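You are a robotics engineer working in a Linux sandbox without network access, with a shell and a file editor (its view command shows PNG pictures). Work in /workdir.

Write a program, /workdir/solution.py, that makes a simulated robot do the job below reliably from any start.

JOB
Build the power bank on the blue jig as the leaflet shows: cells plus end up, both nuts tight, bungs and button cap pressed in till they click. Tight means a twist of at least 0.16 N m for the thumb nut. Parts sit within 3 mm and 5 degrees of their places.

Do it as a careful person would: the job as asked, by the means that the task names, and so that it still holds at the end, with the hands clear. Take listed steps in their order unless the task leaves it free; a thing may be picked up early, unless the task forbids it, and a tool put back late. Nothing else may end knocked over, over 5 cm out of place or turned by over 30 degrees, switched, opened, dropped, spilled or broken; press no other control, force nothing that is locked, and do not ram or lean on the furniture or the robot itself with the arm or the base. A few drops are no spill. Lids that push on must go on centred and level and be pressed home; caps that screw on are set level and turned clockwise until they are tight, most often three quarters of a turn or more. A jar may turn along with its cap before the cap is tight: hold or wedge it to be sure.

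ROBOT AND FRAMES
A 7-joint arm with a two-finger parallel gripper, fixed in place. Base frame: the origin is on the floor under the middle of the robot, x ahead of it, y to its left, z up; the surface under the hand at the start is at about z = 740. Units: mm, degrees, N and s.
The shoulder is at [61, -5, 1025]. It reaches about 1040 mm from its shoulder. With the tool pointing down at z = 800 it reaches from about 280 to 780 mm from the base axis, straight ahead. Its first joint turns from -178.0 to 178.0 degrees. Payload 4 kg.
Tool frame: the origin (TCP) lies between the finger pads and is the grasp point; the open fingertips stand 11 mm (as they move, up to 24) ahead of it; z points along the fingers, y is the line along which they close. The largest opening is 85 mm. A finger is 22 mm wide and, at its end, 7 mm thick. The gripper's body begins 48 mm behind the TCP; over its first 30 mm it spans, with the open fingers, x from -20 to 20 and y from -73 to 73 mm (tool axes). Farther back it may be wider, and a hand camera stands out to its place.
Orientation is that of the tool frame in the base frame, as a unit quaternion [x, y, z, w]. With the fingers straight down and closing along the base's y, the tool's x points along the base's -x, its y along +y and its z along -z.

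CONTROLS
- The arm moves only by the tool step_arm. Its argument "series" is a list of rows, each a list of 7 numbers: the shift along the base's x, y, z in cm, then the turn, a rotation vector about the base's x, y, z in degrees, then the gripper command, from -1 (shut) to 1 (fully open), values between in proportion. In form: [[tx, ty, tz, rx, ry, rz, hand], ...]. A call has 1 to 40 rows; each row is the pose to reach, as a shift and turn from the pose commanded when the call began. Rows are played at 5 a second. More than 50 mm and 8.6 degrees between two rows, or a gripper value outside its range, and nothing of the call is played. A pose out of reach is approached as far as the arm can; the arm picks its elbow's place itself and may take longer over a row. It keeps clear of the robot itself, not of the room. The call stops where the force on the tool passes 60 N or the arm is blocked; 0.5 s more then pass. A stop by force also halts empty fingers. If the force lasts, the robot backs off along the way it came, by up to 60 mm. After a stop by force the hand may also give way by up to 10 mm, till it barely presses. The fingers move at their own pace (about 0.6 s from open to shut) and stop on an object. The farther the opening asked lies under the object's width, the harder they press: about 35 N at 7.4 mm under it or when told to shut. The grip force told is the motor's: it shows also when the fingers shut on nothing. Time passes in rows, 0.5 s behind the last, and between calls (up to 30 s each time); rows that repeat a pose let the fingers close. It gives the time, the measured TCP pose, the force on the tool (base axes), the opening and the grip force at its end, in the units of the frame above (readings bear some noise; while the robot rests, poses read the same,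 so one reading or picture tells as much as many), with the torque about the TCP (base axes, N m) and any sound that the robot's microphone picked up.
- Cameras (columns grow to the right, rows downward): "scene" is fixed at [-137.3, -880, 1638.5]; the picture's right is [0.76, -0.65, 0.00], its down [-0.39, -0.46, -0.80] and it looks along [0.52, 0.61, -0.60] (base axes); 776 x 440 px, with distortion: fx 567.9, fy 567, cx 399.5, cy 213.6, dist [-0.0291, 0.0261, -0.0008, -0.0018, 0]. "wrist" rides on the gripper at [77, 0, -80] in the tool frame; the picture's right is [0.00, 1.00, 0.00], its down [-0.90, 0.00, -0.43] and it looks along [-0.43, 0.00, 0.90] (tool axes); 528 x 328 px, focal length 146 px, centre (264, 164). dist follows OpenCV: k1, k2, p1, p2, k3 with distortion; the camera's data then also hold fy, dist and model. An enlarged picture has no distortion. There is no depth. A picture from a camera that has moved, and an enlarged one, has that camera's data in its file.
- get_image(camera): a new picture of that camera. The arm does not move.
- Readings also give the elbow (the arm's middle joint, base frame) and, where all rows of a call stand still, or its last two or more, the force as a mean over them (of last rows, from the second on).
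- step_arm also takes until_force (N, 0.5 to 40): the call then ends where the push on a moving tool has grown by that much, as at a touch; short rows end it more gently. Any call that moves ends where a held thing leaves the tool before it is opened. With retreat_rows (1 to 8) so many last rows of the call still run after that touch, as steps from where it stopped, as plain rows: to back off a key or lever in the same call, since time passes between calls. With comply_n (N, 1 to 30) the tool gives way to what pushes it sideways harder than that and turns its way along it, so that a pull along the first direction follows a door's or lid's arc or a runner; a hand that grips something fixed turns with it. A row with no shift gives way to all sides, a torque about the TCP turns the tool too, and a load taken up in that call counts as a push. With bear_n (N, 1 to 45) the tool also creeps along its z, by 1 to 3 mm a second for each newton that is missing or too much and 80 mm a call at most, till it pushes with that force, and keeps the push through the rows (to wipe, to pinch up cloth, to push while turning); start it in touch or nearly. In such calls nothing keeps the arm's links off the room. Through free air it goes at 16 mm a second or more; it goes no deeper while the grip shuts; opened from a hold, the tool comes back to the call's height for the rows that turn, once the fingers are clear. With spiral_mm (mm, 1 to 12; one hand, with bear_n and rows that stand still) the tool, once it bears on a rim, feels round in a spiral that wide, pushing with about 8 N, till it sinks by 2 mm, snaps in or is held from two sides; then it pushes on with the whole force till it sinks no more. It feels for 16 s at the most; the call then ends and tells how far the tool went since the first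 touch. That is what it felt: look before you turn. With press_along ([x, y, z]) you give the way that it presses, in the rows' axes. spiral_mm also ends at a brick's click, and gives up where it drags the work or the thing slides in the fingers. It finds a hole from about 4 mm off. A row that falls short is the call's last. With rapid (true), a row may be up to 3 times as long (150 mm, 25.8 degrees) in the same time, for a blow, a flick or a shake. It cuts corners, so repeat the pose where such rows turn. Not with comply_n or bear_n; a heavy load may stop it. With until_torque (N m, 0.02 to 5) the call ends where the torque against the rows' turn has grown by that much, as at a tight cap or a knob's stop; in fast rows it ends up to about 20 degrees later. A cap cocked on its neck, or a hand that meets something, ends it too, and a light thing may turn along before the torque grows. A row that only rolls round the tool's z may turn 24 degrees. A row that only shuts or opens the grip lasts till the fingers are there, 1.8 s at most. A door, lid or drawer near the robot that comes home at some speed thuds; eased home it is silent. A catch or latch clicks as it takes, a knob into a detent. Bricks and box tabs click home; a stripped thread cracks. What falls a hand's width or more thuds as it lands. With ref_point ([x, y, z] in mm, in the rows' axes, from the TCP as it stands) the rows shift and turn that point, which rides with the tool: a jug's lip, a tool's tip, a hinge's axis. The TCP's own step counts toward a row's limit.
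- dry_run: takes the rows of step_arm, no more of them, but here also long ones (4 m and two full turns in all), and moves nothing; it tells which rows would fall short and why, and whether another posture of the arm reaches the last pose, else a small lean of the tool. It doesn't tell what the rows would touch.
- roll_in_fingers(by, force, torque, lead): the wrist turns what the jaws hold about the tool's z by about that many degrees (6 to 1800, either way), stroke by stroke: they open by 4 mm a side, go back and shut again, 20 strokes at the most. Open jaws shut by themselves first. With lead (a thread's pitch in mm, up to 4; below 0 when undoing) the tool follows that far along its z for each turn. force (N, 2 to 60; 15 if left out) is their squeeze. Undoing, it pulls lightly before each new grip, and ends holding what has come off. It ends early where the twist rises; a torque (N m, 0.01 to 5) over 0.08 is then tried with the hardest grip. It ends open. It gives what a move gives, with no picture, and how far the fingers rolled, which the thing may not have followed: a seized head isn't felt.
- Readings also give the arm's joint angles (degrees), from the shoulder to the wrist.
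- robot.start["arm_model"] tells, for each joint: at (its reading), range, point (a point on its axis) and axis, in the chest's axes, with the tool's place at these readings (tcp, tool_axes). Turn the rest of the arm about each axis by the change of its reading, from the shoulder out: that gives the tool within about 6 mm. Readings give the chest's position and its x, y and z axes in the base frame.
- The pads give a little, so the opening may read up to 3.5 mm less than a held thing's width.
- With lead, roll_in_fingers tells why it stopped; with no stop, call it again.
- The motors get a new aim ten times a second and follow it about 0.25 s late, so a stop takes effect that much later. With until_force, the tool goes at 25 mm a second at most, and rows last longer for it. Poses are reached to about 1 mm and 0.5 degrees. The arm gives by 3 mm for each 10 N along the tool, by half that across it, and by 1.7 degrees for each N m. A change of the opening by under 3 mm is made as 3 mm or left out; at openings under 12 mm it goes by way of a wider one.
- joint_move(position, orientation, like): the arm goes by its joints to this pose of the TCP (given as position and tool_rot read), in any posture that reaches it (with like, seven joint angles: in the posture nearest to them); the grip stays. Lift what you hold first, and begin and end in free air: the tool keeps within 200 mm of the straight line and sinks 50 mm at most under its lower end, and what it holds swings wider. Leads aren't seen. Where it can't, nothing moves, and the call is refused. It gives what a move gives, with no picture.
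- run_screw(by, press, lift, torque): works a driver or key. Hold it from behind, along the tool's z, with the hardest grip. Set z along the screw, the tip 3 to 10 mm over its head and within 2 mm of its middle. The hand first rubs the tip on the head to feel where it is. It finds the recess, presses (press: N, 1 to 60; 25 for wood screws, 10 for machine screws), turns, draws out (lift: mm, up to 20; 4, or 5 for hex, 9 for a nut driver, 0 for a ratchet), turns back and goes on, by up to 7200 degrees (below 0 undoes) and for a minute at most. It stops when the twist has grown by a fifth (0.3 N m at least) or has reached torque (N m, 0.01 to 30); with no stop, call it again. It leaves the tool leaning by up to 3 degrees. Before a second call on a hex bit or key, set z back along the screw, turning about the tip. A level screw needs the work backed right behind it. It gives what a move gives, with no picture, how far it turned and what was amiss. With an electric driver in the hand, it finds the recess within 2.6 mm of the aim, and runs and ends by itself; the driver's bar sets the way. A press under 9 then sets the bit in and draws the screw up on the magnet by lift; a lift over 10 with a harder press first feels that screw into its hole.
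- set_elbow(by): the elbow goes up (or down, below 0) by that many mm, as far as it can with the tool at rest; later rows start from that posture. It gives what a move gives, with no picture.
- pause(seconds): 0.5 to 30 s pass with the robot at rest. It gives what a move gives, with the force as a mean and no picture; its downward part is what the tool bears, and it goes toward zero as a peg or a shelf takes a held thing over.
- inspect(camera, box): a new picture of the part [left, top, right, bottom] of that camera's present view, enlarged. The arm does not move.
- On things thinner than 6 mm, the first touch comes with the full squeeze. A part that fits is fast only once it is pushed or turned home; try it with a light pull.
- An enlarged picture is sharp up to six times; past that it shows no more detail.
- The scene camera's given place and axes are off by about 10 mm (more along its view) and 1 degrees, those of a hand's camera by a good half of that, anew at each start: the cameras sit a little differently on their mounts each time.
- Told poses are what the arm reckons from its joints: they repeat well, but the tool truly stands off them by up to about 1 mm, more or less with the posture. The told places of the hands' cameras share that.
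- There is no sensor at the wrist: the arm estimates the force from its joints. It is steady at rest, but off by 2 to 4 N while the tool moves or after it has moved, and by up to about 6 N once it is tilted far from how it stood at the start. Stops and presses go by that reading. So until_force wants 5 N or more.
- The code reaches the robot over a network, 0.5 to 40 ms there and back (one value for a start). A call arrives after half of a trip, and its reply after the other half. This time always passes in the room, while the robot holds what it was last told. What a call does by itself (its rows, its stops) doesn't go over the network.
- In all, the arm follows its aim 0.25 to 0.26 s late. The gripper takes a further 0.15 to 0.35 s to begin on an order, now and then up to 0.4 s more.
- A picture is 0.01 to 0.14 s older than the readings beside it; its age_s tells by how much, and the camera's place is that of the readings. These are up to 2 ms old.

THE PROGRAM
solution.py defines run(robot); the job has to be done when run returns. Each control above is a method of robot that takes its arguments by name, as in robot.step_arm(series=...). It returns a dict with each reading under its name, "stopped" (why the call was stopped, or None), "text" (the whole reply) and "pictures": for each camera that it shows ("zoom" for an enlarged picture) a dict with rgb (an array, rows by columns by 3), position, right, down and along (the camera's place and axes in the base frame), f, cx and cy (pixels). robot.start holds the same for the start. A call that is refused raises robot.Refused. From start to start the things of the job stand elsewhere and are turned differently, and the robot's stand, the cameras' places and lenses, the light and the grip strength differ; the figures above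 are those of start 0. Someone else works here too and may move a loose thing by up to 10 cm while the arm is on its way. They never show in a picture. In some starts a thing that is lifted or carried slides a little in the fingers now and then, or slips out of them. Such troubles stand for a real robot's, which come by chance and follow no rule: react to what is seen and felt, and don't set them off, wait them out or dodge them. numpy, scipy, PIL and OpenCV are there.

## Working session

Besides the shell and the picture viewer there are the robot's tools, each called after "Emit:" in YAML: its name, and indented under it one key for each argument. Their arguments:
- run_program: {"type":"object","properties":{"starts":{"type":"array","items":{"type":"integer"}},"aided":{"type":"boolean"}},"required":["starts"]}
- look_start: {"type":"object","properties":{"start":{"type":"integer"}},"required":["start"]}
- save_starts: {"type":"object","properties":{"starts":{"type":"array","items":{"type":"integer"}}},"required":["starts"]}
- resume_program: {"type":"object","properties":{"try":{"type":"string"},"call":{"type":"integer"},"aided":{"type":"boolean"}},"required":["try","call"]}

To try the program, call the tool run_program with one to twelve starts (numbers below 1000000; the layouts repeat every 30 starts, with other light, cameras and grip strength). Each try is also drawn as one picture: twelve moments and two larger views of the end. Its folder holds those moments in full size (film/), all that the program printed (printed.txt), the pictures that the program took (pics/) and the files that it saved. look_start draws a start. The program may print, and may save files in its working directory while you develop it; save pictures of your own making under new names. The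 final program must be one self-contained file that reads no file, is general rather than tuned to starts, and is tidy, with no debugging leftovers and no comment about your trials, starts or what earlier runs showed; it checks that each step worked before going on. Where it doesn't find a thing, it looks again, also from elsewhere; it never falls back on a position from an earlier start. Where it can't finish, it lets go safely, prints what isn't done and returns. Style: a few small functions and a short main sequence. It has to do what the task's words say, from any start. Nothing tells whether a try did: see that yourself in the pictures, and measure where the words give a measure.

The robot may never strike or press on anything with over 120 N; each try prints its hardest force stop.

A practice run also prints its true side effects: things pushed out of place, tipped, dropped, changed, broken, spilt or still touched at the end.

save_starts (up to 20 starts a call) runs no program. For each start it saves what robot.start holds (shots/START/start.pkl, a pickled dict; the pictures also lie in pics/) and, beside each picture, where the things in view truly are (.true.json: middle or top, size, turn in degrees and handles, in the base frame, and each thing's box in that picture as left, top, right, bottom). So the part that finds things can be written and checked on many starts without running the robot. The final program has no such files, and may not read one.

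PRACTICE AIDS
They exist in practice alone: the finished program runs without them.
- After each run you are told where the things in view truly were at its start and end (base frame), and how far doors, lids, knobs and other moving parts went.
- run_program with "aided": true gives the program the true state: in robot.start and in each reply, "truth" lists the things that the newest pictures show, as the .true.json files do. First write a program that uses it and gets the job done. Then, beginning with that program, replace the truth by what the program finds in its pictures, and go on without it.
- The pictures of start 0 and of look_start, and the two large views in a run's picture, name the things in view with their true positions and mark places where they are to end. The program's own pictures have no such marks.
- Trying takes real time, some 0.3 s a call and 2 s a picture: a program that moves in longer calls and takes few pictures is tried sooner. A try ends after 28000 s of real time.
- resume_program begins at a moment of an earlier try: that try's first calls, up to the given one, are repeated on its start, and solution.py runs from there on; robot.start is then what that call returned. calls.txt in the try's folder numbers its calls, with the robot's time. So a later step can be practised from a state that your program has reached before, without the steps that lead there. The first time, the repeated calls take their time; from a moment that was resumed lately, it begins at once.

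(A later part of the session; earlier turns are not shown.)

```bash
cd /workdir && cat src/50_bench.py src/60_plan.py
```

```text
# ---------------------------------------------------------------- the bench

TABLE = np.array([(-345.0, -615.0), (440.0, 615.0)])  # its corners, from the jig that is fixed on it
TALLEST = 135.0


class Relief:
    """The height of the table, the walls and some solids, each grown by a margin."""

    def __init__(self, bench, solids, margin):
        self.corner = bench.area[0] - 200
        self.heights = np.full(np.ptp(TABLE, axis=0).astype(int) + 210, bench.table, np.float32)
        self.heights[-10:] = self.heights[:, -10:] = bench.table + 2000
        for solid in sorted(solids, key=lambda solid: solid[:, 2].max()):
            outline = np.rint(16 * (solid[:, :2] - self.corner)[:, ::-1]).astype(np.int32)
            cv2.fillConvexPoly(self.heights, cv2.convexHull(outline), solid[:, 2].max(), shift=4)
        window = cv2.getStructuringElement(cv2.MORPH_ELLIPSE, (2 * margin + 1,) * 2)
        self.heights = cv2.dilate(self.heights, window)

    def depth(self, points):
        """How far each point lies under the surface."""
        at = (points[..., :2] - self.corner + 0.5).astype(int).clip(0, np.array(self.heights.shape) - 1)
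        return self.heights[at[..., 0], at[..., 1]] - points[..., 2]


class Bench:
    """What is known of the table and the things on it."""

    def __init__(self, arm):
        self.arm, self.camera = arm, Camera(arm)
        self.table, self.things, self.jig, self.area = 740.0, [], None, None
        self.misses = []  # the tool's poses in grips that came to nothing

    def others(self, thing=None):
        return [other for other in self.things if other is not thing]

    def built(self, kind):
        return [thing for thing in self.things if thing.kind is kind and thing.seated]

    def loose(self, near):
        """The parts that aren't built in yet, by their distance from a point."""
        return sorted((thing for thing in self.things if thing.kind.loose and not thing.seated),
                      key=lambda thing: norm((thing.middle - near)[:2]))

    def relief(self, margin, without=None, more=()):
        solids = [solid for thing in self.others(without) for solid in thing.solids()]
        return Relief(self, solids + list(more), margin)

    def travel(self, goal, load=np.zeros((0, 3)), opening=None):
        """Goes to a pose with the hand, and the load's points in it, passing above everything."""
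        points = np.vstack([hand_points(int(self.arm.asked)), load])
        hang = max(-(points @ pose[2, :3]).min() for pose in (self.arm.aim, goal))
        self.arm.travel(goal, self.table + TALLEST + 15 + hang, opening)

    def glance(self, point, distance, width, turned=0, lean=0, aside=0):
        """A picture of a point from as near to that distance as the things around it allow."""
        pose = self.camera.station(point, distance, turned, lean, aside)
        if self.things:
            relief = self.relief(12)
            for farther in range(0, 200, 20):
                pose = self.camera.station(point, distance + farther, turned, lean, aside)
                if relief.depth(carry(pose, hand_points(int(WIDEST)))).max() < -20:
                    break
            else:
                pose = self.camera.station(point, distance + 100, 0, 35)
        self.travel(pose)
        return self.camera.look(point, width)

    def around(self, point, distance, width):
        """Pictures of a point from the left, from the front and from the right."""
        return [self.glance(point, distance + more, width, 0, lean, aside * distance)
                for more, lean, aside in ((0, 10, 0.9), (30, 35, 0), (0, 10, -0.9))]

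    def find_jig(self):
        """Finds the jig, and with it the table and the camera's true place on the hand."""
        for y in (0, 250, -250):
            spot = np.array([550, y, self.table])
            view = self.glance(spot, 380, 800)
            self.camera.white = np.median(view.rgb[:200].reshape(-1, 3), axis=0)
            area = spot[:2] + np.array([(-250, -400), (200, 400)])
            found = [search(JIG, [view], at, 50, [self.table])
                     for at in islice(spots(JIG, [view], area, self.table + 12, []), 4)]
            jig = best_of(found)
            if jig and jig.score > 0.3:
                views = [self.glance(jig.middle, 245, 420, turned, 10) for turned in (100, -100)]
                views += self.around(jig.middle, 270, 340)
                close = self.camera.look(self.arm.pose[:3, 3], 130)
                jig.pose[2, 3] = self.touch(np.r_[jig.middle[:2], self.table + 12]) - 12
                jig = calibrate(self.camera, jig, views + [view], 8)
                fingers = align(self.camera, close)
                self.jig = calibrate(self.camera, jig, views + [view], 0.01)
                say("jig", desc(self.jig), fingers.score, shift_between(close.tool, fingers.pose), (self.camera.mount - MOUNT)[:3, 3], turn_between(MOUNT, self.camera.mount))  # DBG
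                if min(self.jig.score, fingers.score) > 0.4:
                    self.table, self.things, self.jig.seated = self.jig.pose[2, 3], [self.jig], True
                    self.area = self.jig.middle[:2] + TABLE
                    return
        raise Trouble("the jig was not found")

    def touch(self, point):
        """The height of the surface near a point, as the shut fingers feel it."""
        tool = tool_pose(point + UP * fingertips(0), 0)
        self.travel(nudged(tool, 15 * UP), opening=0)
        height = self.arm.lower(tool, 4, 0, -4, -8)
        self.arm.move(nudged(tool, 40 * UP))
        self.arm.move(opening=WIDEST)
        return point[2] + height

    def survey(self, lean=0):
        """Pictures of the whole table."""
        places = [self.jig.pose[:3, 3] + (x, y, 0) for k, y in enumerate(range(-460, 461, 230))
                  for x in (-190, 30, 250)[::(-1) ** k]]
        return [self.glance(place, 370, 545, -bearing(place), lean) for place in places]

    def floors(self, kind, spot):
        """The heights at which a thing near this spot could rest."""
        levels, doubt = {0}, kind.size[1] / 2 + 10
        for thing in self.things if kind.loose else ():
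            beyond = max(abs(carry(inv(thing.pose), spot)[:2]) - np.divide(thing.kind.size[:2], 2))
            if beyond < doubt:
                levels |= set(thing.kind.floors)
            if beyond < -2 * doubt and thing.kind.floors:
                levels -= {0}
        return self.table + np.array(sorted(levels))

    def discover(self, kind, views):
        """Things of this kind that the pictures seem to show and that are new, the best first."""
        limit, found = 50 if kind.colour in (None, pale) else 2 * kind.count + 2, []
        for spot in islice(spots(kind, views, self.area, self.table + kind.middle[2] + 3, self.things), limit):
            near = [view for view in views if view.shows(spot[None], -0.2 * kind.size[0])[0]]
            if near:
                found.append(search(kind, near, spot, 8 + 0.18 * max(kind.size), self.floors(kind, spot), 2))
        ground, distinct = self.relief(0), []
        for thing in sorted(found, key=lambda thing: -thing.score):
            if ground.depth(thing.middle[None])[0] < -0.1 * kind.size[2] and all(
                    norm((thing.middle - other.middle)[:2]) > 0.9 * kind.size[1] for other in distinct):
                distinct.append(thing)
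        return distinct

    def take_stock(self, lean=0):
        """Surveys the table anew for everything that isn't built in; returns the doubtful finds."""
        views, doubtful = self.survey(lean), []
        self.camera.white = np.median([view.rgb[::8, ::8] for view in views], axis=(0, 1, 2))
        self.things = [thing for thing in self.things if thing.seated]
        for kind in (LEAFLET, TRAY, RACK, SLEEVE, BAR, BOARD, CRADLE, LID, CELL, PILLAR, BUNG, CAP,
                     NUT, SPACER):
            wanted = kind.count - len(self.built(kind))
            found = self.discover(kind, views) if wanted else []
            likely = [thing for thing in found[:wanted] if thing.score > 0.2]
            self.things += likely
            doubtful += found[len(likely):wanted + 4]
        say("stock", *[desc(thing) for thing in self.things])  # DBG
        return doubtful

    def near(self, thing):
        """The solids that may hide some of a thing."""
        bottom = carry(thing.pose, thing.kind.corners)[:, 2].min()
        return [solid for other in self.others(thing) for solid in other.solids()
                if solid[:, 2].max() > bottom + 4 and norm(solid.mean(0) - thing.middle) < 300
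                ] + thing.solids()[len(thing.kind.bodies):]

    def watch(self, thing):
        """A picture of a thing from where the hand is."""
        view = self.camera.look(thing.middle, 45 + 1.5 * max(thing.kind.size))
        return view.behind(self.near(thing))

    def examine(self, thing):
        """Looks closely at a thing and measures how it rests; the score tells if it is there."""
        size = max(thing.kind.size)
        views = [view.behind(self.near(thing))
                 for view in self.around(thing.middle, 190 + 0.3 * size, 60 + 1.7 * size)]
        return measure(thing, views, self.floors(thing.kind, thing.middle))

    def leads(self, kind, near):
        """Guesses at a part, each with the score that proves it: where such a part was last
        seen, round about there, and wherever a new survey suggests one."""
        for thing in self.loose(near):
            if thing.kind is kind:
                yield thing, 0.4
                self.things.remove(thing)
                for other in self.discover(kind, self.around(thing.middle, 330, 520))[:3]:
                    say("around", desc(other))  # DBG
                    yield other, 0.4
        for lean, least in ((15, 0.37), (-15, 0.34), (0, 0.31)):
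            doubtful = self.take_stock(lean)
            yield from ((thing, least) for thing in self.loose(near) + doubtful if thing.kind is kind)

    def locate(self, kind, near):
        """A loose part of this kind, freshly measured; those near a point are tried first."""
        for guess, least in self.leads(kind, near):
            seen = self.examine(guess)
            if seen.score > least:
                self.things = self.others(guess) + [seen]
                return seen
        raise Trouble(f"no {kind.name} was found")

    def free_spots(self, thing):
        """Clear places on the table that the arm reaches well, the best first."""
        relief, half = self.relief(0, thing), thing.kind.size[0] / 2
        room = [cv2.distanceTransform((relief.heights < self.table + over).astype(np.uint8), cv2.DIST_L2, 5)
                for over in (1, 30)]
        places = np.dstack(np.indices(relief.heights.shape)) + relief.corner
        worth = (3 * np.minimum(room[0], 45 + half) + np.minimum(room[1], 120 + half)
                 - 0.5 * abs(norm(places - SHOULDER[:2], axis=2) - 450))
        worth[((places < self.area[0] + 70 + half) | (places > self.area[1] - 150)).any(2)] = -np.inf
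        for _ in range(3):
            spot = places.reshape(-1, 2)[worth.argmax()]
            worth[norm(places - spot, axis=2) < 120] = -np.inf
            yield np.r_[spot, self.table]


# ---------------------------------------------------------------- choosing a grip

@dataclass
class Plan:
    cost: float
    width: float
    play: float        # how much wider than the part the fingers open
    grasp: np.ndarray  # the tool as it takes the part
    held: np.ndarray   # the part in the tool frame
    goal: np.ndarray   # where the part is to go
    drop: float        # how far above that the fingers have to let go


def pinches(kind, moving_only):
    """Ways to pinch a part: a frame at the top of the line of contact with y across the part,
    the width there, the line's length, how far beside the line a pad still holds, and a cost."""
    width, low, high = kind.grip
    if kind is CRADLE and moving_only:
        return [(frame((RODS[0], 0, 115), UP * yaw), 5, 30, -1, 0) for yaw in range(0, 180, 30)]
    if kind.size[0] > 100:
        return [(frame((x, 0, high)), width, high - low, 1, abs(x) / 40) for x in (0, 19, 45)]
    ways = [(frame(UP * high), width, high - low, 1.5 if kind.period else -1, 0)]
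    if kind.period:
        ways.append((frame(UP * high, UP * 90), kind.size[0], high - low, 3, 0.5))
    if moving_only:
        flip = frame(UP * (low + high), (180, 0, 0))
        ways += [(flip @ pinch, *rest) for pinch, *rest in ways if not kind.flips]
        ways += [(frame(kind.middle + 9 * UP), width, 18, -1, 0.5)] * (high - low > 30)
        ways += [(frame(kind.middle, (90, 0, 0)) @ frame(2 * UP), kind.size[2], 4, 1.5, 1.5)]
    return ways


def holds(width, length, beside, slant):
    """Shifts of the slanted tool from a pinch's frame, each with a cost, the cheapest first."""
    line, found = np.linspace(0, length, 40), []
    for aside, back in product((0, 2, -2, 4, -4, 6, -6, 8, -8), (26, 21, 17, 14, 11, 9.5, 8, 7, 6, 5, 4, 3)):
        across = aside - line * np.sin(np.radians(slant))
        behind = back - line * np.cos(np.radians(slant))
        inside = np.minimum(11 - abs(across), np.minimum(behind, 36 - behind)) + beside
        firmness = min(1, np.clip(inside / 4, 0, 1).mean() * max(1, length / 18))
        if firmness > 0.12:
            found.append((4 * (1 - firmness) + abs(aside) / 8 + back / 200,
                          (-aside, 0, back - fingertips(width))))
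    return sorted(found)


def awkward(tools):
    """What it costs to point the fingers as these poses do."""
    lean, roll = np.degrees(np.arccos(np.clip(-tools[:, 2, 2], -1, 1))), abs(tools[:, 2, 1])
    return np.where((lean > 62) | (roll > 0.6), np.inf, (lean / 42) ** 2 + 3 * roll)


def easiest(tools, extra, width, part, reliefs, drop, most):
    """Of these tool poses the one with most room, if it costs under `most`: its cost, its index,
    the fingers' play, and how far it has to stay up. The camera should see the point `part`."""
    load, sight = strain(tools), np.linspace([*MOUNT[:3, 3], 1], [*part, 1], 30)[:-6]
    hidden = reliefs[1].depth(np.einsum("kij,nj->kni", tools, sight)) > 0
    costs = (extra + awkward(tools) + np.where(load < 1, 2 * load, np.inf) + abs(twist(tools)) / 400
             + 3 * hidden.mean(1))
    best = None
    for k, play in product(np.argsort(costs)[:24], (11, 6)):
        cost = costs[k] + (11 - play) / 5
        if cost < most:
            points = hand_points(width, width + play)
            if reliefs[0].depth(carry(tools[k], points[:900:3])).max() > drop:
                continue
            points = carry(tools[k], points)
            depth = reliefs[0].depth(points).max() + 0.7
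            rise = max(0, depth)
            cost += rise / 6 + np.mean(reliefs[1].depth(points + rise * UP) > 0) * 12
            if depth <= drop and cost < most:
                most, best = cost, (cost, k, play, rise)
    return best


def plan_grip(bench, thing, goals, steepest, drop, moving_only=False):
    """The best way to take a thing so that it can be let go at one of the goals, or None."""
    kind, twins = thing.kind, thing.kind.twins()
    slim = np.maximum(1 - 5 / np.array(kind.size), 0.1)
    own = [carry(thing.pose, kind.middle + slim * (body - kind.middle)) for body in kind.bodies]
    own += thing.solids()[len(kind.bodies):] * (not moving_only)
    there = bench.relief(1, thing), bench.relief(6, thing)
    here = bench.relief(1, thing, own), there[1]
    ends = np.array([goal @ twin for goal in goals for twin in twins])
    slants = [slant for slant in (*range(-90, 91, 10), -45, 45) if abs(slant) <= steepest]
    rolls = (0, 9, -9, 17, -17, 25, -25) if kind is SLEEVE and moving_only else (0,)
    ways, best = [], Plan(30, *[None] * 6)
    for (pinch, width, length, beside, fee), slant in product(pinches(kind, moving_only), slants):
        starts = np.array([thing.pose @ twin @ pinch @ frame(-6 * UP, (roll, 0, 0))
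                           @ frame(6 * UP) @ inv(pinch) for roll in rolls for twin in twins])
        tool, fee = pinch @ tool_pose((0, 0, 0), 0, slant), fee + abs(slant) / 25 * (not moving_only)
        least = awkward(starts @ tool).min() + awkward(ends @ tool).min()
        ways += [(least + fee + cost, fee + cost, width, starts, tool @ frame(shift))
                 for cost, shift in holds(width, length, beside, slant) * bool(least < 30)]
    for least, cost, width, starts, tool in sorted(ways, key=lambda way: way[0]):
        if least > best.cost - 0.2:
            break
        grasps, fees = starts @ tool, np.repeat(np.abs(rolls) / 5, len(twins))
        for miss in bench.misses:
            fees = fees + 2 * (abs(grasps - miss) < (0.3, 0.3, 0.3, 20)).all((1, 2))
        part, most = inv(tool)[:3, 3], best.cost - cost
        take = easiest(grasps, fees, width, part, here, 0, most)
        leave = take and easiest(ends @ tool, 0, width, part, there, drop, most - take[0])
        if leave:
            best = Plan(cost + take[0] + leave[0], width, (take[2], leave[2]),
                        grasps[take[1]], inv(tool), ends[leave[1]], leave[3])
    return best if best.width else None


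def plan_move(bench, thing):
    """A plan to move a thing to a clear spot: upright, or else lying so that it can be set up."""
    kind = thing.kind
    spots = [frame(spot, UP * bearing(spot)) for spot in bench.free_spots(thing)]
    upright = [spot @ frame(turn=UP * yaw) for spot in spots for yaw in range(0, kind.period or 1, 30)]
    plan = plan_grip(bench, thing, upright, 90, 0.5, True)
    if plan or kind.size[0] > 100:
        return plan
    lying = [spot @ frame(turn=UP * yaw) @ list(kind.rests())[1][0] for spot in spots for yaw in (0, 180)]
    handy = [goal for goal in lying if plan_grip(bench, Thing(kind, goal), upright, 90, 0.5, True)]
    return plan_grip(bench, thing, handy or lying, 90, 5, True)
```

```bash
cd /workdir && cat src/70_work.py; cat dev_solution.py; cat src/05_dbg.py
```

```text
# ---------------------------------------------------------------- handling parts

@dataclass
class Seat:
    """Where parts of a kind go; heights are those of their underside above the cradle's."""
    kind: Kind
    places: tuple      # along the cradle
    level: float       # when it is home
    mouth: float       # when it starts to go in
    guide: Kind        # what the camera aims it by
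    fasten: object     # how it is put in
    steepest: int = 50  # how far the fingers may slant to it
    drop: float = 0.5  # how far it may slide home by itself; below 0, room to press it farther


def take(bench, thing, plan):
    """Picks a thing up, after a last look from just above it."""
    arm = bench.arm
    say("plan", plan.cost, plan.width, plan.play, "drop", plan.drop, "tool z", plan.grasp[:3, 2], (plan.goal @ inv(plan.held))[:3, 2], "held", plan.held[:3, 3])  # DBG
    bench.travel(drawn_in(nudged(plan.grasp, 30 * UP), np.inf), opening=plan.width + plan.play[0])
    seen = fit(thing, [bench.watch(thing)], (3, 3, 0.2, 0.1, 0.1, 3), 3)
    say("hover", desc(seen), seen.middle - thing.middle)  # DBG
    if seen.score < 0.25 or norm(seen.middle - thing.middle) > 4:
        raise Trouble(f"the {thing.kind.name} has moved")
    grasp = seen.pose @ inv(thing.pose) @ plan.grasp
    arm.move(nudged(grasp, 22 * UP))
    if arm.lower(grasp, 0, force=8) > 1.5:
        raise Trouble(f"the fingers met something by the {thing.kind.name}")
    arm.move(opening=plan.width - 9, rest=3)
    say("grip", arm.opening, arm.reply["grip_force"], arm.reply["wrist_force"])  # DBG
    if not -4 < arm.opening - plan.width < 1.5:
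        arm.move(opening=plan.width + plan.play[0], rest=3)
        raise Trouble(f"the {thing.kind.name} was not gripped")
    thing.held = nudged(plan.held, shift_between(arm.pose, grasp) @ grasp[:3, :3] * (1, 0, 1))
    if arm.move(nudged(arm.aim, 22 * UP), step=6, rest=0):
        raise Trouble(f"the {thing.kind.name} did not come up")


def bring(bench, thing, goal):
    """Carries the held thing to a pose and measures where it sits in the fingers."""
    arm = bench.arm
    bench.travel(goal @ inv(thing.held), np.vstack(Thing(thing.kind, thing.held).solids()))
    thing.pose, axes = arm.pose @ thing.held, arm.pose[:3, :3]
    view = bench.watch(thing)
    seen = fit(thing, [view], (0.7, 0.3, 0.7, 0.1, 0.3, 0.1), 1.5, axes)
    sideways = np.cross(axes[:, 1], UP)
    slid = best_of(fit(Thing(thing.kind, nudged(start.pose, -sunk * UP)), [view], (1, 0.3, 4, 0.1, 8, 0.1),
                       4, np.c_[sideways, axes[:, 1], np.cross(sideways, axes[:, 1])])
                   for start in thing.shifts() for sunk in (0, 5))
    for one in (seen, slid):  # DBG
        say("held", one.score, "shift", (one.middle - thing.middle) @ axes, "turn", turn_between(thing.pose, one.pose) @ axes, arm.opening)  # DBG
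    if slid.score > seen.score + 0.12:
        seen = slid
    if not arm.gripping:
        raise Trouble(f"the {thing.kind.name} has left the fingers")
    if seen.score > 0.2:
        thing.pose, thing.held = seen.pose, inv(arm.pose) @ seen.pose
    return view


def let_go(arm, thing, plan):
    thing.pose, thing.held = arm.pose @ thing.held, None
    arm.move(opening=plan.width + plan.play[1], rest=3)
    arm.move(nudged(arm.aim, 30 * UP), step=8)


def set_down(bench, thing, plan):
    """Puts the held thing down on the table."""
    arm = bench.arm
    bring(bench, thing, nudged(plan.goal, 12 * UP))
    tool = plan.goal @ inv(thing.held)
    arm.move(nudged(tool, UP * (6 + plan.drop)))
    arm.move(nudged(tool, UP * (arm.lower(tool, plan.drop + 1, -3) + 0.3)))
    let_go(arm, thing, plan)


def make_way(bench, thing):
    """What to move so that a thing can be gripped, and how: the thing itself, or a tall one by it."""
    plan = plan_move(bench, thing)
    if plan:
        return thing, plan
    for other in bench.loose(thing.middle)[1:4]:
        if other.kind in (CRADLE, CELL, PILLAR, SLEEVE):
            other = bench.locate(other.kind, other.middle)
            plan = plan_move(bench, other)
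            if plan:
                return other, plan
    raise Trouble(f"there is no way to grip the {thing.kind.name}")


def recover(bench, thing, plan):
    """Frees the hand after a failed step; what it still holds is put down again."""
    arm = bench.arm
    if thing.held is not None and arm.gripping:
        if thing.kind in (BAR, BOARD, LID):
            plan.goal = plan.grasp @ plan.held
        else:
            spot, was = next(bench.free_spots(thing)), plan.goal[:3, 3]
            plan.goal = nudged(plan.goal, spot - was, UP * (bearing(spot) - bearing(was)))
            plan.goal[2, 3] += bench.table - carry(plan.goal, thing.kind.corners)[:, 2].min()
        try:
            return set_down(bench, thing, plan)
        except Trouble:
            if arm.gripping:
                raise
    if thing.held is not None:
        thing.pose, thing.held = frame((*(arm.pose @ thing.held)[:2, 3], bench.table)), None
    arm.move(drawn_in(nudged(arm.aim, 30 * UP), np.inf), step=8)


# ---------------------------------------------------------------- building

def aim(bench, thing, plan, seat):
    """Brings the part over its seat; returns the tool's pose with the part home."""
    over, long = UP * (seat.mouth - seat.level + 8), seat.guide is ROD and thing.kind.size[0] > 100
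    view = bring(bench, thing, nudged(plan.goal, over + 30 * long * plan.goal[:3, 1]))
    if seat.guide is ROD:
        along = bench.built(CRADLE)[0].pose[:3, 0]
        places = [plan.goal[:3, 3] - UP * seat.level + x * long * along for x in RODS]
        guide = Thing(ROD, frame(min(places, key=lambda place: norm(place - view.eye[:3, 3]))))
    else:
        guide = next(other for other in bench.things if other.kind is seat.guide)
    hiders = thing.solids() + [solid for other in bench.built(LID) + bench.built(SLEEVE) for solid in other.solids()]
    view = view.behind(hiders if seat.guide is ROD else bench.near(guide))
    seen = fit(guide, [view], (0.7, 0.7, 0.1, 0.01, 0.01, 0.01), 2)
    say("guide", desc(seen), seen.middle - guide.middle)  # DBG
    tool = nudged(plan.goal, (seen.middle - guide.middle) * (seen.score > 0.3)) @ inv(thing.held)
    bench.arm.move(nudged(tool, over - 3 * UP), step=10, rest=2)
    return tool


def feel_in(arm, tool, mouth, end, enough):
    """Lowers a part through the mouth of its seat toward `end`, and tries again round about
    while it is held up higher than `enough`."""
    height = arm.lower(tool, mouth, end)
    for k in range(30):
        if enough <= height < mouth - 4:
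            height = arm.lower(nudged(tool, shift_between(tool, arm.aim) * (1, 1, 0)), end, force=14)
        if not arm.gripping:
            break
        if height < enough:
            return
        beside = nudged(tool, carry(frame(turn=UP * 137.5 * k), (0.42 * np.sqrt(k + 1), 0, 0)))
        arm.move(nudged(arm.aim, 2 * UP), nudged(beside, UP * (height + 2)), rest=0)
        height = arm.lower(beside, height, end)
    raise Trouble("the part did not go in")


def slide_in(arm, tool, depth, drop):
    feel_in(arm, tool, depth, drop if drop > 0.5 else -3, drop + 3)


def screw_on(arm, tool, depth, _):
    """Slips a nut over the rod's tip and turns it until it is down and stays tight."""
    feel_in(arm, tool, depth, 0, depth - 3.5)
    rolled = []
    for _ in range(8):
        reply = arm.note(arm.robot.roll_in_fingers(by=1800, force=15, torque=0.25, lead=0.8))
        say("roll", shift_between(tool, arm.pose), reply["text"].split("1.0]]")[-1].replace("\n", " | "))  # DBG
        arm.asked, rolled = arm.opening, rolled + [reply["fingers rolled"]]
        if "torque asked" in (reply["stopped"] or "") and rolled[-1] < 30 and sum(rolled) > 1000:
            return
    raise Trouble("the nut did not get tight")


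def press_in(arm, tool, depth, _):
    """Sets a stem into its hole and presses until it clicks: in the grip, else with the fingertips."""
    arm.sounds.clear()
    for _ in range(3):
        arm.move(nudged(arm.aim, 2 * UP), nudged(tool, UP * (depth + 4)), step=3)
        arm.lower(tool, depth, -1)
        arm.move(rest=10, bear_n=35, spiral_mm=3, press_along=[0, 0, -1])
        say("press", shift_between(tool, arm.pose), arm.reply["text"].split("first touch")[-1][:20], arm.reply.get("heard"), arm.reply["stopped"])  # DBG
        if "snap" in str(arm.sounds):
            return
        if arm.gripping and shift_between(tool, arm.pose)[2] < depth - 4:
            break
    else:
        raise Trouble("the part did not go in")
    tool = arm.pose
    arm.move(opening=arm.opening + 10, rest=3)
    arm.move(nudged(tool, 20 * UP), step=8)
    arm.move(opening=0, rest=3)
    arm.lower(tool, 7, 3, -2)
    arm.move(rest=15, bear_n=45)
    say("fingertips", shift_between(tool, arm.pose), arm.reply.get("heard"), arm.reply["wrist_force"], arm.reply["stopped"])  # DBG
    arm.move(nudged(tool, 15 * UP), step=8)
    if "snap" not in str(arm.sounds):
        print("No click was heard.")


SEATS = (Seat(CRADLE, (0,), 0, 9, JIG, slide_in),
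         Seat(CELL, POCKETS, 5, 24, CRADLE, slide_in, steepest=30, drop=8),
         Seat(PILLAR, RODS, 24, 120, ROD, slide_in, steepest=30, drop=25),
         Seat(BAR, (0,), 70, 120, ROD, slide_in),
         Seat(SPACER, RODS, 79, 120, ROD, slide_in, drop=25),
         Seat(BOARD, (0,), 88, 120, ROD, slide_in),
         Seat(SLEEVE, (0,), 10, 120, ROD, slide_in),
         Seat(LID, (0,), 101, 120, ROD, slide_in),
         Seat(NUT, RODS, 109, 120, ROD, screw_on, steepest=0),
         Seat(CAP, (0,), 102.5, 109, LID, press_in, steepest=0, drop=-2.3),
         Seat(BUNG, SLOTS, 102, 109, LID, press_in, steepest=0, drop=-2.3))


def confirm(bench, thing):
    """Looks whether a part that was let go sits where it should; if in doubt, from round about."""
    slack = (1, 1, 1, 0.1, 0.1, 1)
    seen = fit(thing, [bench.watch(thing)], slack)
    say("confirm", desc(seen), seen.middle - thing.middle)  # DBG
    if seen.score < 0.35:
        views = bench.around(thing.middle, 230, 60 + 1.5 * max(thing.kind.size))
        if fit(thing, [view.behind(bench.near(thing)) for view in views], slack).score < 0.25:
            raise Trouble(f"the {thing.kind.name} is not in its place")


def install(bench, seat, goal):
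    """Fetches a part and builds it in at the goal."""
    near = SHOULDER
    for _ in range(12):
        part = thing = bench.locate(seat.kind, near)
        plan = plan_grip(bench, part, [goal], seat.steepest, seat.drop)
        try:
            if plan:
                take(bench, part, plan)
                seat.fasten(bench.arm, aim(bench, part, plan, seat), seat.mouth - seat.level, plan.drop)
                let_go(bench.arm, part, plan)
                part.pose = goal
                confirm(bench, part)
                part.seated = True
                return part
            thing, plan = make_way(bench, part)
            take(bench, thing, plan)
            set_down(bench, thing, plan)
        except Trouble as trouble:
            print(f"{seat.kind.name}: {trouble}; trying again")
            say("TROUBLE", trouble)  # DBG
            bench.misses += [plan.grasp] if plan else []
            recover(bench, thing, plan)
        near = part.middle
    raise Trouble(f"a {seat.kind.name} could not be built in")


def build(bench):
    for seat in SEATS:
        for x in seat.places[len(bench.built(seat.kind)):]:
            say("=====", seat.kind.name, x)  # DBG
            base = bench.built(CRADLE)[0].pose if bench.built(CRADLE) else bench.jig.pose @ frame((0, 0, 12))
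            thing = install(bench, seat, base @ frame((x, 0, seat.level)))
            if seat.kind is CRADLE:
                thing.pose = fit(thing, bench.around(thing.middle, 230, 260), (2, 2, 0.1, 0.01, 0.01, 1)).pose
                say("cradle", desc(thing), inv(bench.jig.pose) @ thing.pose[:, 3])  # DBG
            checkpoint(bench, seat, x)  # DBG


def run(robot):
    arm = Arm(robot)
    bench = Bench(arm)
    try:
        arm.unwind()
        bench.find_jig()
        bench.take_stock()
        checkpoint(bench, None, 0)  # DBG
        build(bench)
        print("Done.")
    except (Trouble, robot.Refused) as trouble:
        print("Not done:", trouble)
    arm.move(drawn_in(nudged(arm.aim, 100 * UP), np.inf))
import sys,os,time,pickle,traceback
sys.path.insert(0,'/workdir')
import devlog, core, cv2
cv2.setNumThreads(1)
def run(robot):
    r=devlog.Logged(robot)
    try:
        if robot.start['time_s']<1: core.run(r)
        else:
            import resume; resume.run(r)
    except RuntimeError as e: print(e)
    except Exception: traceback.print_exc(file=sys.stdout)
    finally: r.save()
from devlog import say, show, desc, checkpoint  # DBG
```

```bash
cd /workdir && ls runs | tail -30; cat tt.sh lg.py vs.py devlog.py resume.py off.py; for s in 1 13 14; do echo == $s; tail -25 runs/022_start$s/trace.txt | cut -c1-260; done
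```

```text
017_start0
018_start0
019_start1
019_start2
019_start3
019_start4
019_start5
019_start6
020_start11
020_start13
020_start14
020_start16
020_start18
020_start3
020_start6
020_start7
020_start8
020_start9
021_start3
021_start6
022_start1
022_start10
022_start11
022_start13
022_start14
022_start2
022_start4
022_start5
022_start7
022_start8
#!/bin/bash
# tt.sh run from-pattern count : trace with repeated 'lower' lines squeezed
f=$(ls -d runs/$1*|head -1)/trace.txt
awk -v a="$2" -v b="$3" '{n=substr($1,2)+0} n>=a&&n<=b{ if($2=="lower"){c++; if(c<=3)print; else {last=$0}} else {if(c>3)print "   ...(" c " lowers) " last; c=0; print}}' $f | cut -c1-${4:-190}
"""lg.py run a b : calls a..b in short"""
import sys,glob,pickle,numpy as np
d=sorted(glob.glob('/workdir/runs/'+sys.argv[1]+'*'))[0]; L=pickle.load(open(d+'/log.pkl','rb'))
for i in range(int(sys.argv[2]),int(sys.argv[3])+1):
    n,kw,r=L[i]
    k={a:(f'{len(b)}rows last {np.round(b[-1],1).tolist()}' if a=='series' else b) for a,b in kw.items() if a not in('box',)}
    print(i,n,k,'|',r.get('time_s'),r.get('position'),'op',r.get('opening'),'gf',r.get('grip_force'),'F',r.get('wrist_force'),r.get('stopped'),r.get('heard'))
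"""vs.py run cols scale names... : sheet of annotated views"""
import sys,glob,cv2
from ml import sheet
d=sorted(glob.glob('/workdir/runs/'+sys.argv[1]+'*'))[0]; F=[]
for a in sys.argv[4:]:
    lo,_,hi=a.partition('-'); F+=[f for f in sorted(glob.glob(d+'/v*.jpg')) if int(lo)<=int(f[-10:-6])<=int(hi or lo)]
sheet([cv2.imread(f)[...,::-1] for f in F],[f[-10:-4] for f in F],'/tmp/m.png',int(sys.argv[2]),float(sys.argv[3]))
"""Development wrapper: records every call and reply."""
import pickle, os, time, numpy as np
def pack(r):
    import cv2
    r=dict(r); r['pictures']={k:{**v,'rgb':cv2.imencode('.png',v['rgb'])[1]} for k,v in r.get('pictures',{}).items()}; return r
class Logged:
    def __init__(self, robot):
        CURRENT[0]=self; self._r=robot; self.start=robot.start; self.Refused=robot.Refused; self.log=[('start',{},pack(robot.start))]; self.t0=time.time()
    def __getattr__(self,name):
        f=getattr(self._r,name)
        def call(**kw):
            r=f(**kw); self.log.append((name,kw,pack(r)))
            if time.time()-self.t0>4500: raise RuntimeError('dev time limit')
            return r
        return call
    def save(self):
        import cv2
        out=self.log
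        pickle.dump(out,open('log.pkl','wb'))
        print('real time',round(time.time()-self.t0),'cpu',round(time.process_time()),'MB',__import__('resource').getrusage(0).ru_maxrss//1024,'calls',len(out),'pics',sum(len(r['pictures']) for _,_,r in out))
def load(d):
    import cv2
    L=pickle.load(open(d+'/log.pkl','rb'))
    for n,kw,r in L:
        for v in r['pictures'].values(): v['rgb']=cv2.imdecode(v['rgb'],1)
    return L
TR=[0]; CURRENT=[None]; SHOWN=[]
def say(*a):
    n=len(CURRENT[0].log)-1 if CURRENT[0] else 0
    s=f'[{n}] '+' '.join(str(np.round(x,2).tolist()) if isinstance(x,(np.ndarray,float,list,tuple)) else str(x) for x in a)
    if CURRENT[0]: open('trace.txt','a').write(s+'\n')
    else: print(s)
    if a[0]=='=====': TR[0]=0
    if a[0]=='TROUBLE':
        TR[0]+=1
        if TR[0]>=5: raise RuntimeError('dev trouble limit')
def desc(t):
    m=t.middle; P=t.pose
    return f"{t.kind.name.split()[-1]}({m[0]:.1f},{m[1]:.1f},{m[2]:.1f} y{np.degrees(np.arctan2(P[1,0],P[0,0])):.1f} t{np.degrees(np.arccos(np.clip(P[2,2],-1,1))):.1f} s{t.score:.2f})"
def show(view,*things):
    """Draws the things (first green, last magenta) on the view."""
    import cv2
    if not CURRENT[0]: return
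    im=np.clip(view.rgb,0,255).astype(np.uint8)
    for t,col in zip(things,[(0,255,0),(255,0,255)][-len(things):]):
        P=view.outline(t.kind,t.pose,110)[0]@t.pose[:3,:3].T+t.pose[:3,3]
        for p in view.project(P[view.shows(P)]): cv2.circle(im,tuple((p*16).astype(int)),10,col,-1,cv2.LINE_AA,4)
    n=len(CURRENT[0].log)-1; SHOWN.append(n); k=SHOWN.count(n)
    cv2.imwrite(f'v{n:04d}_{k}.jpg',im[...,::-1])
def checkpoint(bench,seat,x):
    if not CURRENT[0]: return
    n=len(CURRENT[0].log)-1
    try: D=pickle.load(open('checkpoints.pkl','rb'))
    except Exception: D={}
    D[n]=dict(things=[(t.kind.name,t.pose,t.score,t.seated) for t in bench.things],mount=bench.camera.mount,white=bench.camera.white,table=bench.table,area=bench.area,asked=bench.arm.asked,done=(seat.kind.name if seat else None,x))
    pickle.dump(D,open('checkpoints.pkl','wb')); say('checkpoint',n)
"""Continues from a checkpoint named in /workdir/resume.txt: '<run dir> <call>'."""
import pickle, core as C, devlog
KINDS={k.name:k for k in vars(C).values() if isinstance(k,C.Kind)}
def restore(robot):
    d,n=open('/workdir/resume.txt').read().split()[:2]
    S=pickle.load(open(f'/workdir/runs/{d}/checkpoints.pkl','rb'))[int(n)]
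    arm=C.Arm(robot); b=C.Bench(arm); arm.asked=S['asked']
    b.things=[C.Thing(KINDS[k],p,s,z) for k,p,s,z in S['things']]; b.jig=b.things[0]; b.jig.seated=True
    b.table,b.area,b.camera.mount,b.camera.white=S['table'],S['area'],S['mount'],S['white']
    return b
def run(robot):
    b=restore(robot)
    try: C.build(b)
    except (C.Trouble,robot.Refused) as t: print('Not done:',t)
    b.arm.move(C.drawn_in(C.nudged(b.arm.aim,100*C.UP),1e9))
"""Offline helpers: rebuild views from a logged run."""
import glob,types,numpy as np,cv2
from devlog import load
from ml import sheet
import core as C
def replay(d):
    L=load(d); robot=types.SimpleNamespace(start=L[0][2]); arm=C.Arm(robot); cam=C.Camera(arm); out={}
    for i,(n,kw,r) in enumerate(L):
        if 'position' in r: arm.note(r)
        if 'zoom' in r['pictures'] and kw.get('camera')=='wrist': out[i]=C.View(cam,r['pictures']['zoom']); out[i].i=i; out[i].raw=r['pictures']['zoom']['rgb']
    return cam,out
def survey(s):
    cam,v=replay(glob.glob(f'/workdir/runs/01[12]_start{s}')[0]); v=list(v.values()); return cam,v[:15],v[15:]
X,Y=np.mgrid[1000:150:-1,780:-700:-1]
def ortho(views,z=745):
    P=np.dstack([X,Y,np.full(X.shape,z)]); best=np.full(X.shape,9.); out=np.zeros(X.shape+(3,),np.uint8)
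    for v in views:
        p=v.project(P).astype(np.float32); d=(abs(p-(264,164))/(264,164)).max(2); m=(d<best)&(d<1); best[m]=d[m]
        out[m]=cv2.remap(v.raw,p[...,0],p[...,1],cv2.INTER_LINEAR)[m]
    return out
def draw(v,things,crop=None):
    im=v.raw.copy()
    for t in things:
        if (C.carry(C.inv(v.eye),t.middle)[2]<20): continue
        P,n,rim=v.outline(t.kind,t.pose,90); P=C.carry(t.pose,P)
        for p in v.project(P[v.shows(P)]): cv2.circle(im,tuple((p*16).astype(int)),6,(255,0,255),-1,cv2.LINE_AA,4)
    if crop:
        c=v.project(things[0].middle); im=cv2.getRectSubPix(im,(crop,crop*328//528),tuple(map(float,c)))
    return im
def desc(t): 
    m=t.middle; return f"{t.kind.name[-6:]}({m[0]:.1f},{m[1]:.1f},{m[2]:.1f}) yaw{C.heading(t.pose[:3,0]):.1f} tilt{C.angle(t.pose[:3,2],C.UP):.0f} s{t.score:.2f}"
def calibrated(s):
    cam,vs,cs=survey(s)
    cam.white=np.median(np.vstack([v.rgb[::8,::8].reshape(-1,3) for v in vs]),0).astype(np.float32)
    p=next(C.spots(C.JIG,vs,np.array([(400,-300),(700,400)]),750,[])); jig=C.search(C.JIG,[v for v in vs if v.shows(p[None],-30)[0]],p,40,[740])
    near=[v for v in vs if v.shows(jig.middle[None],-30)[0]]
    jig=C.calibrate(cam,jig,cs+near)
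    return cam,vs,cs,jig
def bench_of(s):
    cam,vs,cs,jig=calibrated(s); b=C.Bench(cam.arm); b.camera=cam; jig.pose[2,3]=740; b.jig=jig; b.things=[jig]; b.area=jig.middle[:2]+C.TABLE
    return b,vs
KINDS={k.name:k for k in vars(C).values() if isinstance(k,C.Kind)}
def known(s):
    import pickle
    b,vs=bench_of(s); b.things=[C.Thing(KINDS[n],p,sc) for n,p,sc in pickle.load(open(f'/tmp/things{s}.pkl','rb'))]; b.jig=b.things[0]; return b,vs
def bench_at(run,n=None):
    """The bench as at a checkpoint, and all views of the run by call number."""
    import pickle
    d=sorted(glob.glob('/workdir/runs/'+run+'*'))[0]; cam,V=replay(d); D=pickle.load(open(d+'/checkpoints.pkl','rb')); S=D[n or min(D)]
    b=C.Bench(cam.arm); b.camera=cam; b.things=[C.Thing(KINDS[k],p,s,z) for k,p,s,z in S['things']]; b.jig=b.things[0]; b.jig.seated=True
    b.table,b.area,cam.mount,cam.white=S['table'],S['area'],S['mount'],S['white']
    return b,V
== 1
[534] grip 18.9 20.3 [-0.4, -2.9, -0.2]
[536] TROUBLE the arm was stopped on its way (stopped in row 13: the held thing left the tool; the commanded pose is now the measured one)
[543] measure bung(630.2,-170.8,747.0 y91.7 t180.0 s0.12) bung(639.4,-158.8,744.5 y91.3 t127.1 s0.14)
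[549] around bung(732.4,-270.9,747.7 y102.6 t180.0 s0.73)
[556] measure bung(732.2,-271.0,748.2 y103.7 t179.9 s0.80) bung(732.2,-271.0,748.2 y103.7 t179.9 s0.80)
[556] plan 5.38 19.0 [11, 11] drop 4.8 tool z [0.84, 0.21, -0.5] [0.34, 0.37, -0.87] held [2.06, 0.0, 17.99]
[560] hover bung(732.4,-271.0,748.1 y103.9 t179.9 s0.63) [0.21, -0.01, -0.05]
[562] lower [0] end [-0.08, -0.51, 0.16] False [-2.1, -4.8, -0.4] [0.74, -0.68, 0.68] 30.0
[563] grip 18.9 20.2 [-1.4, -4.3, 0.4]
[569] held 0.73 shift [-0.08, -0.08, 0.2] turn [0.01, 0.08, -0.0] 18.9
[569] held 0.73 shift [0.24, -0.06, -0.18] turn [0.0, 0.57, -0.0] 18.9
[571] lower [5.8, -3.0] end [0.07, -0.55, 4.18] True [-1.4, -3.3, 1.6] [0.53, -0.25, 0.16] 18.9
[583] measure bung(372.4,-283.8,745.6 y137.9 t89.6 s0.77) bung(372.4,-283.9,745.7 y137.8 t88.4 s0.75)
[583] plan 5.18 19.0 [11, 11] drop 0 tool z [-0.51, -0.57, -0.65] [-0.47, 0.43, -0.77] held [2.28, -0.0, 32.75]
[586] hover bung(372.0,-284.1,745.7 y137.8 t89.6 s0.77) [-0.45, -0.33, 0.04]
[588] lower [0] end [-0.32, -0.22, -0.11] False [0.1, 0.3, -3.9] [-0.19, 0.24, -0.45] 30.0
[589] grip 18.9 19.7 [-0.2, 0.3, -4.1]
[593] held 0.85 shift [-0.34, 0.01, -0.18] turn [-0.0, -0.01, -0.0] 18.9
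[593] held 0.82 shift [-0.31, 0.0, -0.35] turn [0.0, 1.76, -0.0] 18.9
[595] lower [1, -3] end [0.08, -0.49, 0.18] True [2.2, -1.1, 1.3] [0.2, 0.29, 0.05] 18.9
[606] measure bung(373.5,-286.5,747.9 y-132.3 t0.5 s0.83) bung(373.6,-286.5,747.9 y-132.3 t1.4 s0.82)
[606] plan 2.48 12 [11, 11] drop 0 tool z [0.01, 0.0, -1.0] [-0.0, 0.0, -1.0] held [0.0, -0.0, 35.6]
[609] hover bung(373.3,-286.5,747.9 y-132.4 t0.5 s0.82) [-0.21, -0.04, -0.01]
[611] lower [0] end [0.19, -0.03, 0.48] False [0.3, -1.6, -1.5] [0.18, -0.06, 0.04] 23.1
[612] grip 12.0 21.5 [0.3, -1.7, -1.2]
== 13
[210] grip 18.2 21.8 [1.2, 1.3, 1.0]
[213] held 0.47 shift [0.32, -0.05, -0.25] turn [0.01, 0.15, 0.0] 18.2
[213] held 0.49 shift [2.02, -0.01, -2.38] turn [-0.01, -1.2, 0.0] 18.2
[213] guide cradle(546.3,154.7,763.7 y90.0 t0.0 s0.54) [-0.57, 0.05, 0.0]
[215] lower [19, -3] end [0.4, -0.43, -0.1] True [1.3, 0.3, 1.9] [-0.16, 0.18, 0.13] 18.2
[218] confirm cell(546.5,165.2,789.4 y90.0 t0.0 s0.52) [-0.38, 0.06, 0.43]
[218] checkpoint 218
[218] ===== cell 31.5
[225] measure cell(561.3,429.7,779.8 y4.3 t0.3 s0.73) cell(561.3,429.7,779.8 y4.1 t0.4 s0.73)
[225] plan 0.4 18.3 [11, 11] drop 0 tool z [-0.0, -0.0, -1.0] [0.0, 0.0, -1.0] held [0.0, -0.0, 63.01]
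[227] hover cell(561.1,429.7,779.8 y4.7 t0.3 s0.67) [-0.16, -0.02, -0.03]
[229] lower [0] end [0.13, 0.19, -0.39] False [0.9, 0.2, -0.4] [-0.06, 0.13, 0.03] 28.7
[230] grip 18.2 21.8 [1.1, 0.2, -0.4]
[233] held 0.47 shift [0.32, -0.08, -0.25] turn [0.0, 0.09, 0.0] 18.2
[233] held 0.47 shift [1.95, -0.03, -2.16] turn [-0.01, -1.41, 0.0] 18.2
[233] guide cradle(546.4,154.6,763.7 y90.0 t0.0 s0.53) [-0.49, -0.0, 0.0]
[235] lower [19, -3] end [0.48, 0.24, 0.13] True [0.7, 0.6, 2.3] [-0.12, 0.05, -0.14] 18.2
[238] confirm cell(546.6,186.4,789.0 y90.0 t0.0 s0.50) [-0.26, 0.21, 0.06]
[238] checkpoint 238
[238] ===== cell 52.5
[245] measure cell(668.2,596.3,771.8 y11.7 t0.2 s0.69) cell(668.1,596.3,771.8 y15.8 t0.1 s0.69)
[245] plan 4.89 18.3 [11, 11] drop 0 tool z [0.38, 0.33, -0.87] [0.0, -0.5, -0.87] held [-28.25, -0.0, 63.37]
[248] hover cell(668.0,596.4,771.8 y12.1 t0.2 s0.71) [-0.2, 0.1, 0.0]
[250] lower [0] end [-0.07, 0.12, -0.07] False [1.3, 1.0, 0.7] [-0.12, 0.07, 0.12] 28.7
[251] grip 18.2 22.2 [1.3, 1.0, 0.7]
== 14
[222] ===== pillar 69
[229] measure pillar(654.3,372.4,763.2 y0.8 t0.2 s0.78) pillar(654.3,372.4,763.2 y-1.7 t0.3 s0.78)
[229] plan 1.61 11.6 [11, 11] drop 0 tool z [0.15, 0.09, -0.98] [-0.0, 0.17, -0.98] held [-11.99, -0.0, 48.9]
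[231] hover pillar(654.5,372.0,763.1 y0.8 t0.2 s0.72) [0.19, -0.35, -0.05]
[233] lower [0] end [-0.07, -0.52, -0.24] False [-1.1, 3.2, 0.8] [-0.45, -0.07, -0.01] 22.3
[234] grip 11.3 28.2 [-1.1, 3.4, 0.9]
[238] held 0.69 shift [-0.32, 0.07, 0.33] turn [0.01, 0.14, 0.0] 11.3
[238] held 0.69 shift [-1.03, 0.06, 1.3] turn [0.01, 0.7, 0.0] 11.3
[238] guide rod(546.8,174.3,861.8 y0.0 t0.0 s0.49) [-0.06, -0.04, -0.0]
[240] lower [96, -3] end [0.51, 0.25, -0.24] True [-0.8, 1.2, 1.8] [-0.32, 0.16, 0.02] 11.3
[243] confirm pillar(547.2,174.7,798.6 y90.1 t0.0 s0.52) [0.38, 0.3, -0.15]
[243] checkpoint 243
[243] ===== contact bar 0
[250] measure bar(532.2,-113.3,760.0 y94.9 t0.1 s0.65) bar(532.2,-113.3,760.0 y94.9 t0.8 s0.66)
[250] plan 0.5 24 [11, 11] drop 0 tool z [-0.0, -0.0, -1.0] [0.0, -0.0, -1.0] held [0.0, -0.0, 19.28]
[252] hover bar(532.4,-113.3,760.0 y94.9 t0.1 s0.76) [0.14, 0.01, 0.08]
[254] lower [0] end [-0.49, 0.65, -0.52] False [-0.8, 1.1, 2.2] [-0.23, -0.09, 0.16] 35.1
[255] grip 24.1 36.2 [0.2, 0.8, -0.6]
[259] held 0.64 shift [-0.11, 0.09, -0.05] turn [0.0, -0.18, 0.01] 24.1
[259] held 0.68 shift [-0.06, 0.03, 0.72] turn [0.0, -0.91, -0.02] 24.1
[259] guide rod(547.0,174.5,861.8 y0.0 t0.0 s0.44) [0.18, 0.17, 0.0]
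[261] lower [50, -3] end [-0.02, 0.45, -0.09] True [0.6, 3.5, 1.8] [-0.55, 0.24, -0.02] 24.1
[264] confirm bar(547.1,105.4,825.9 y90.1 t0.0 s0.63) [0.19, 0.04, -0.37]
[264] checkpoint 264
[264] ===== spacer -69
```

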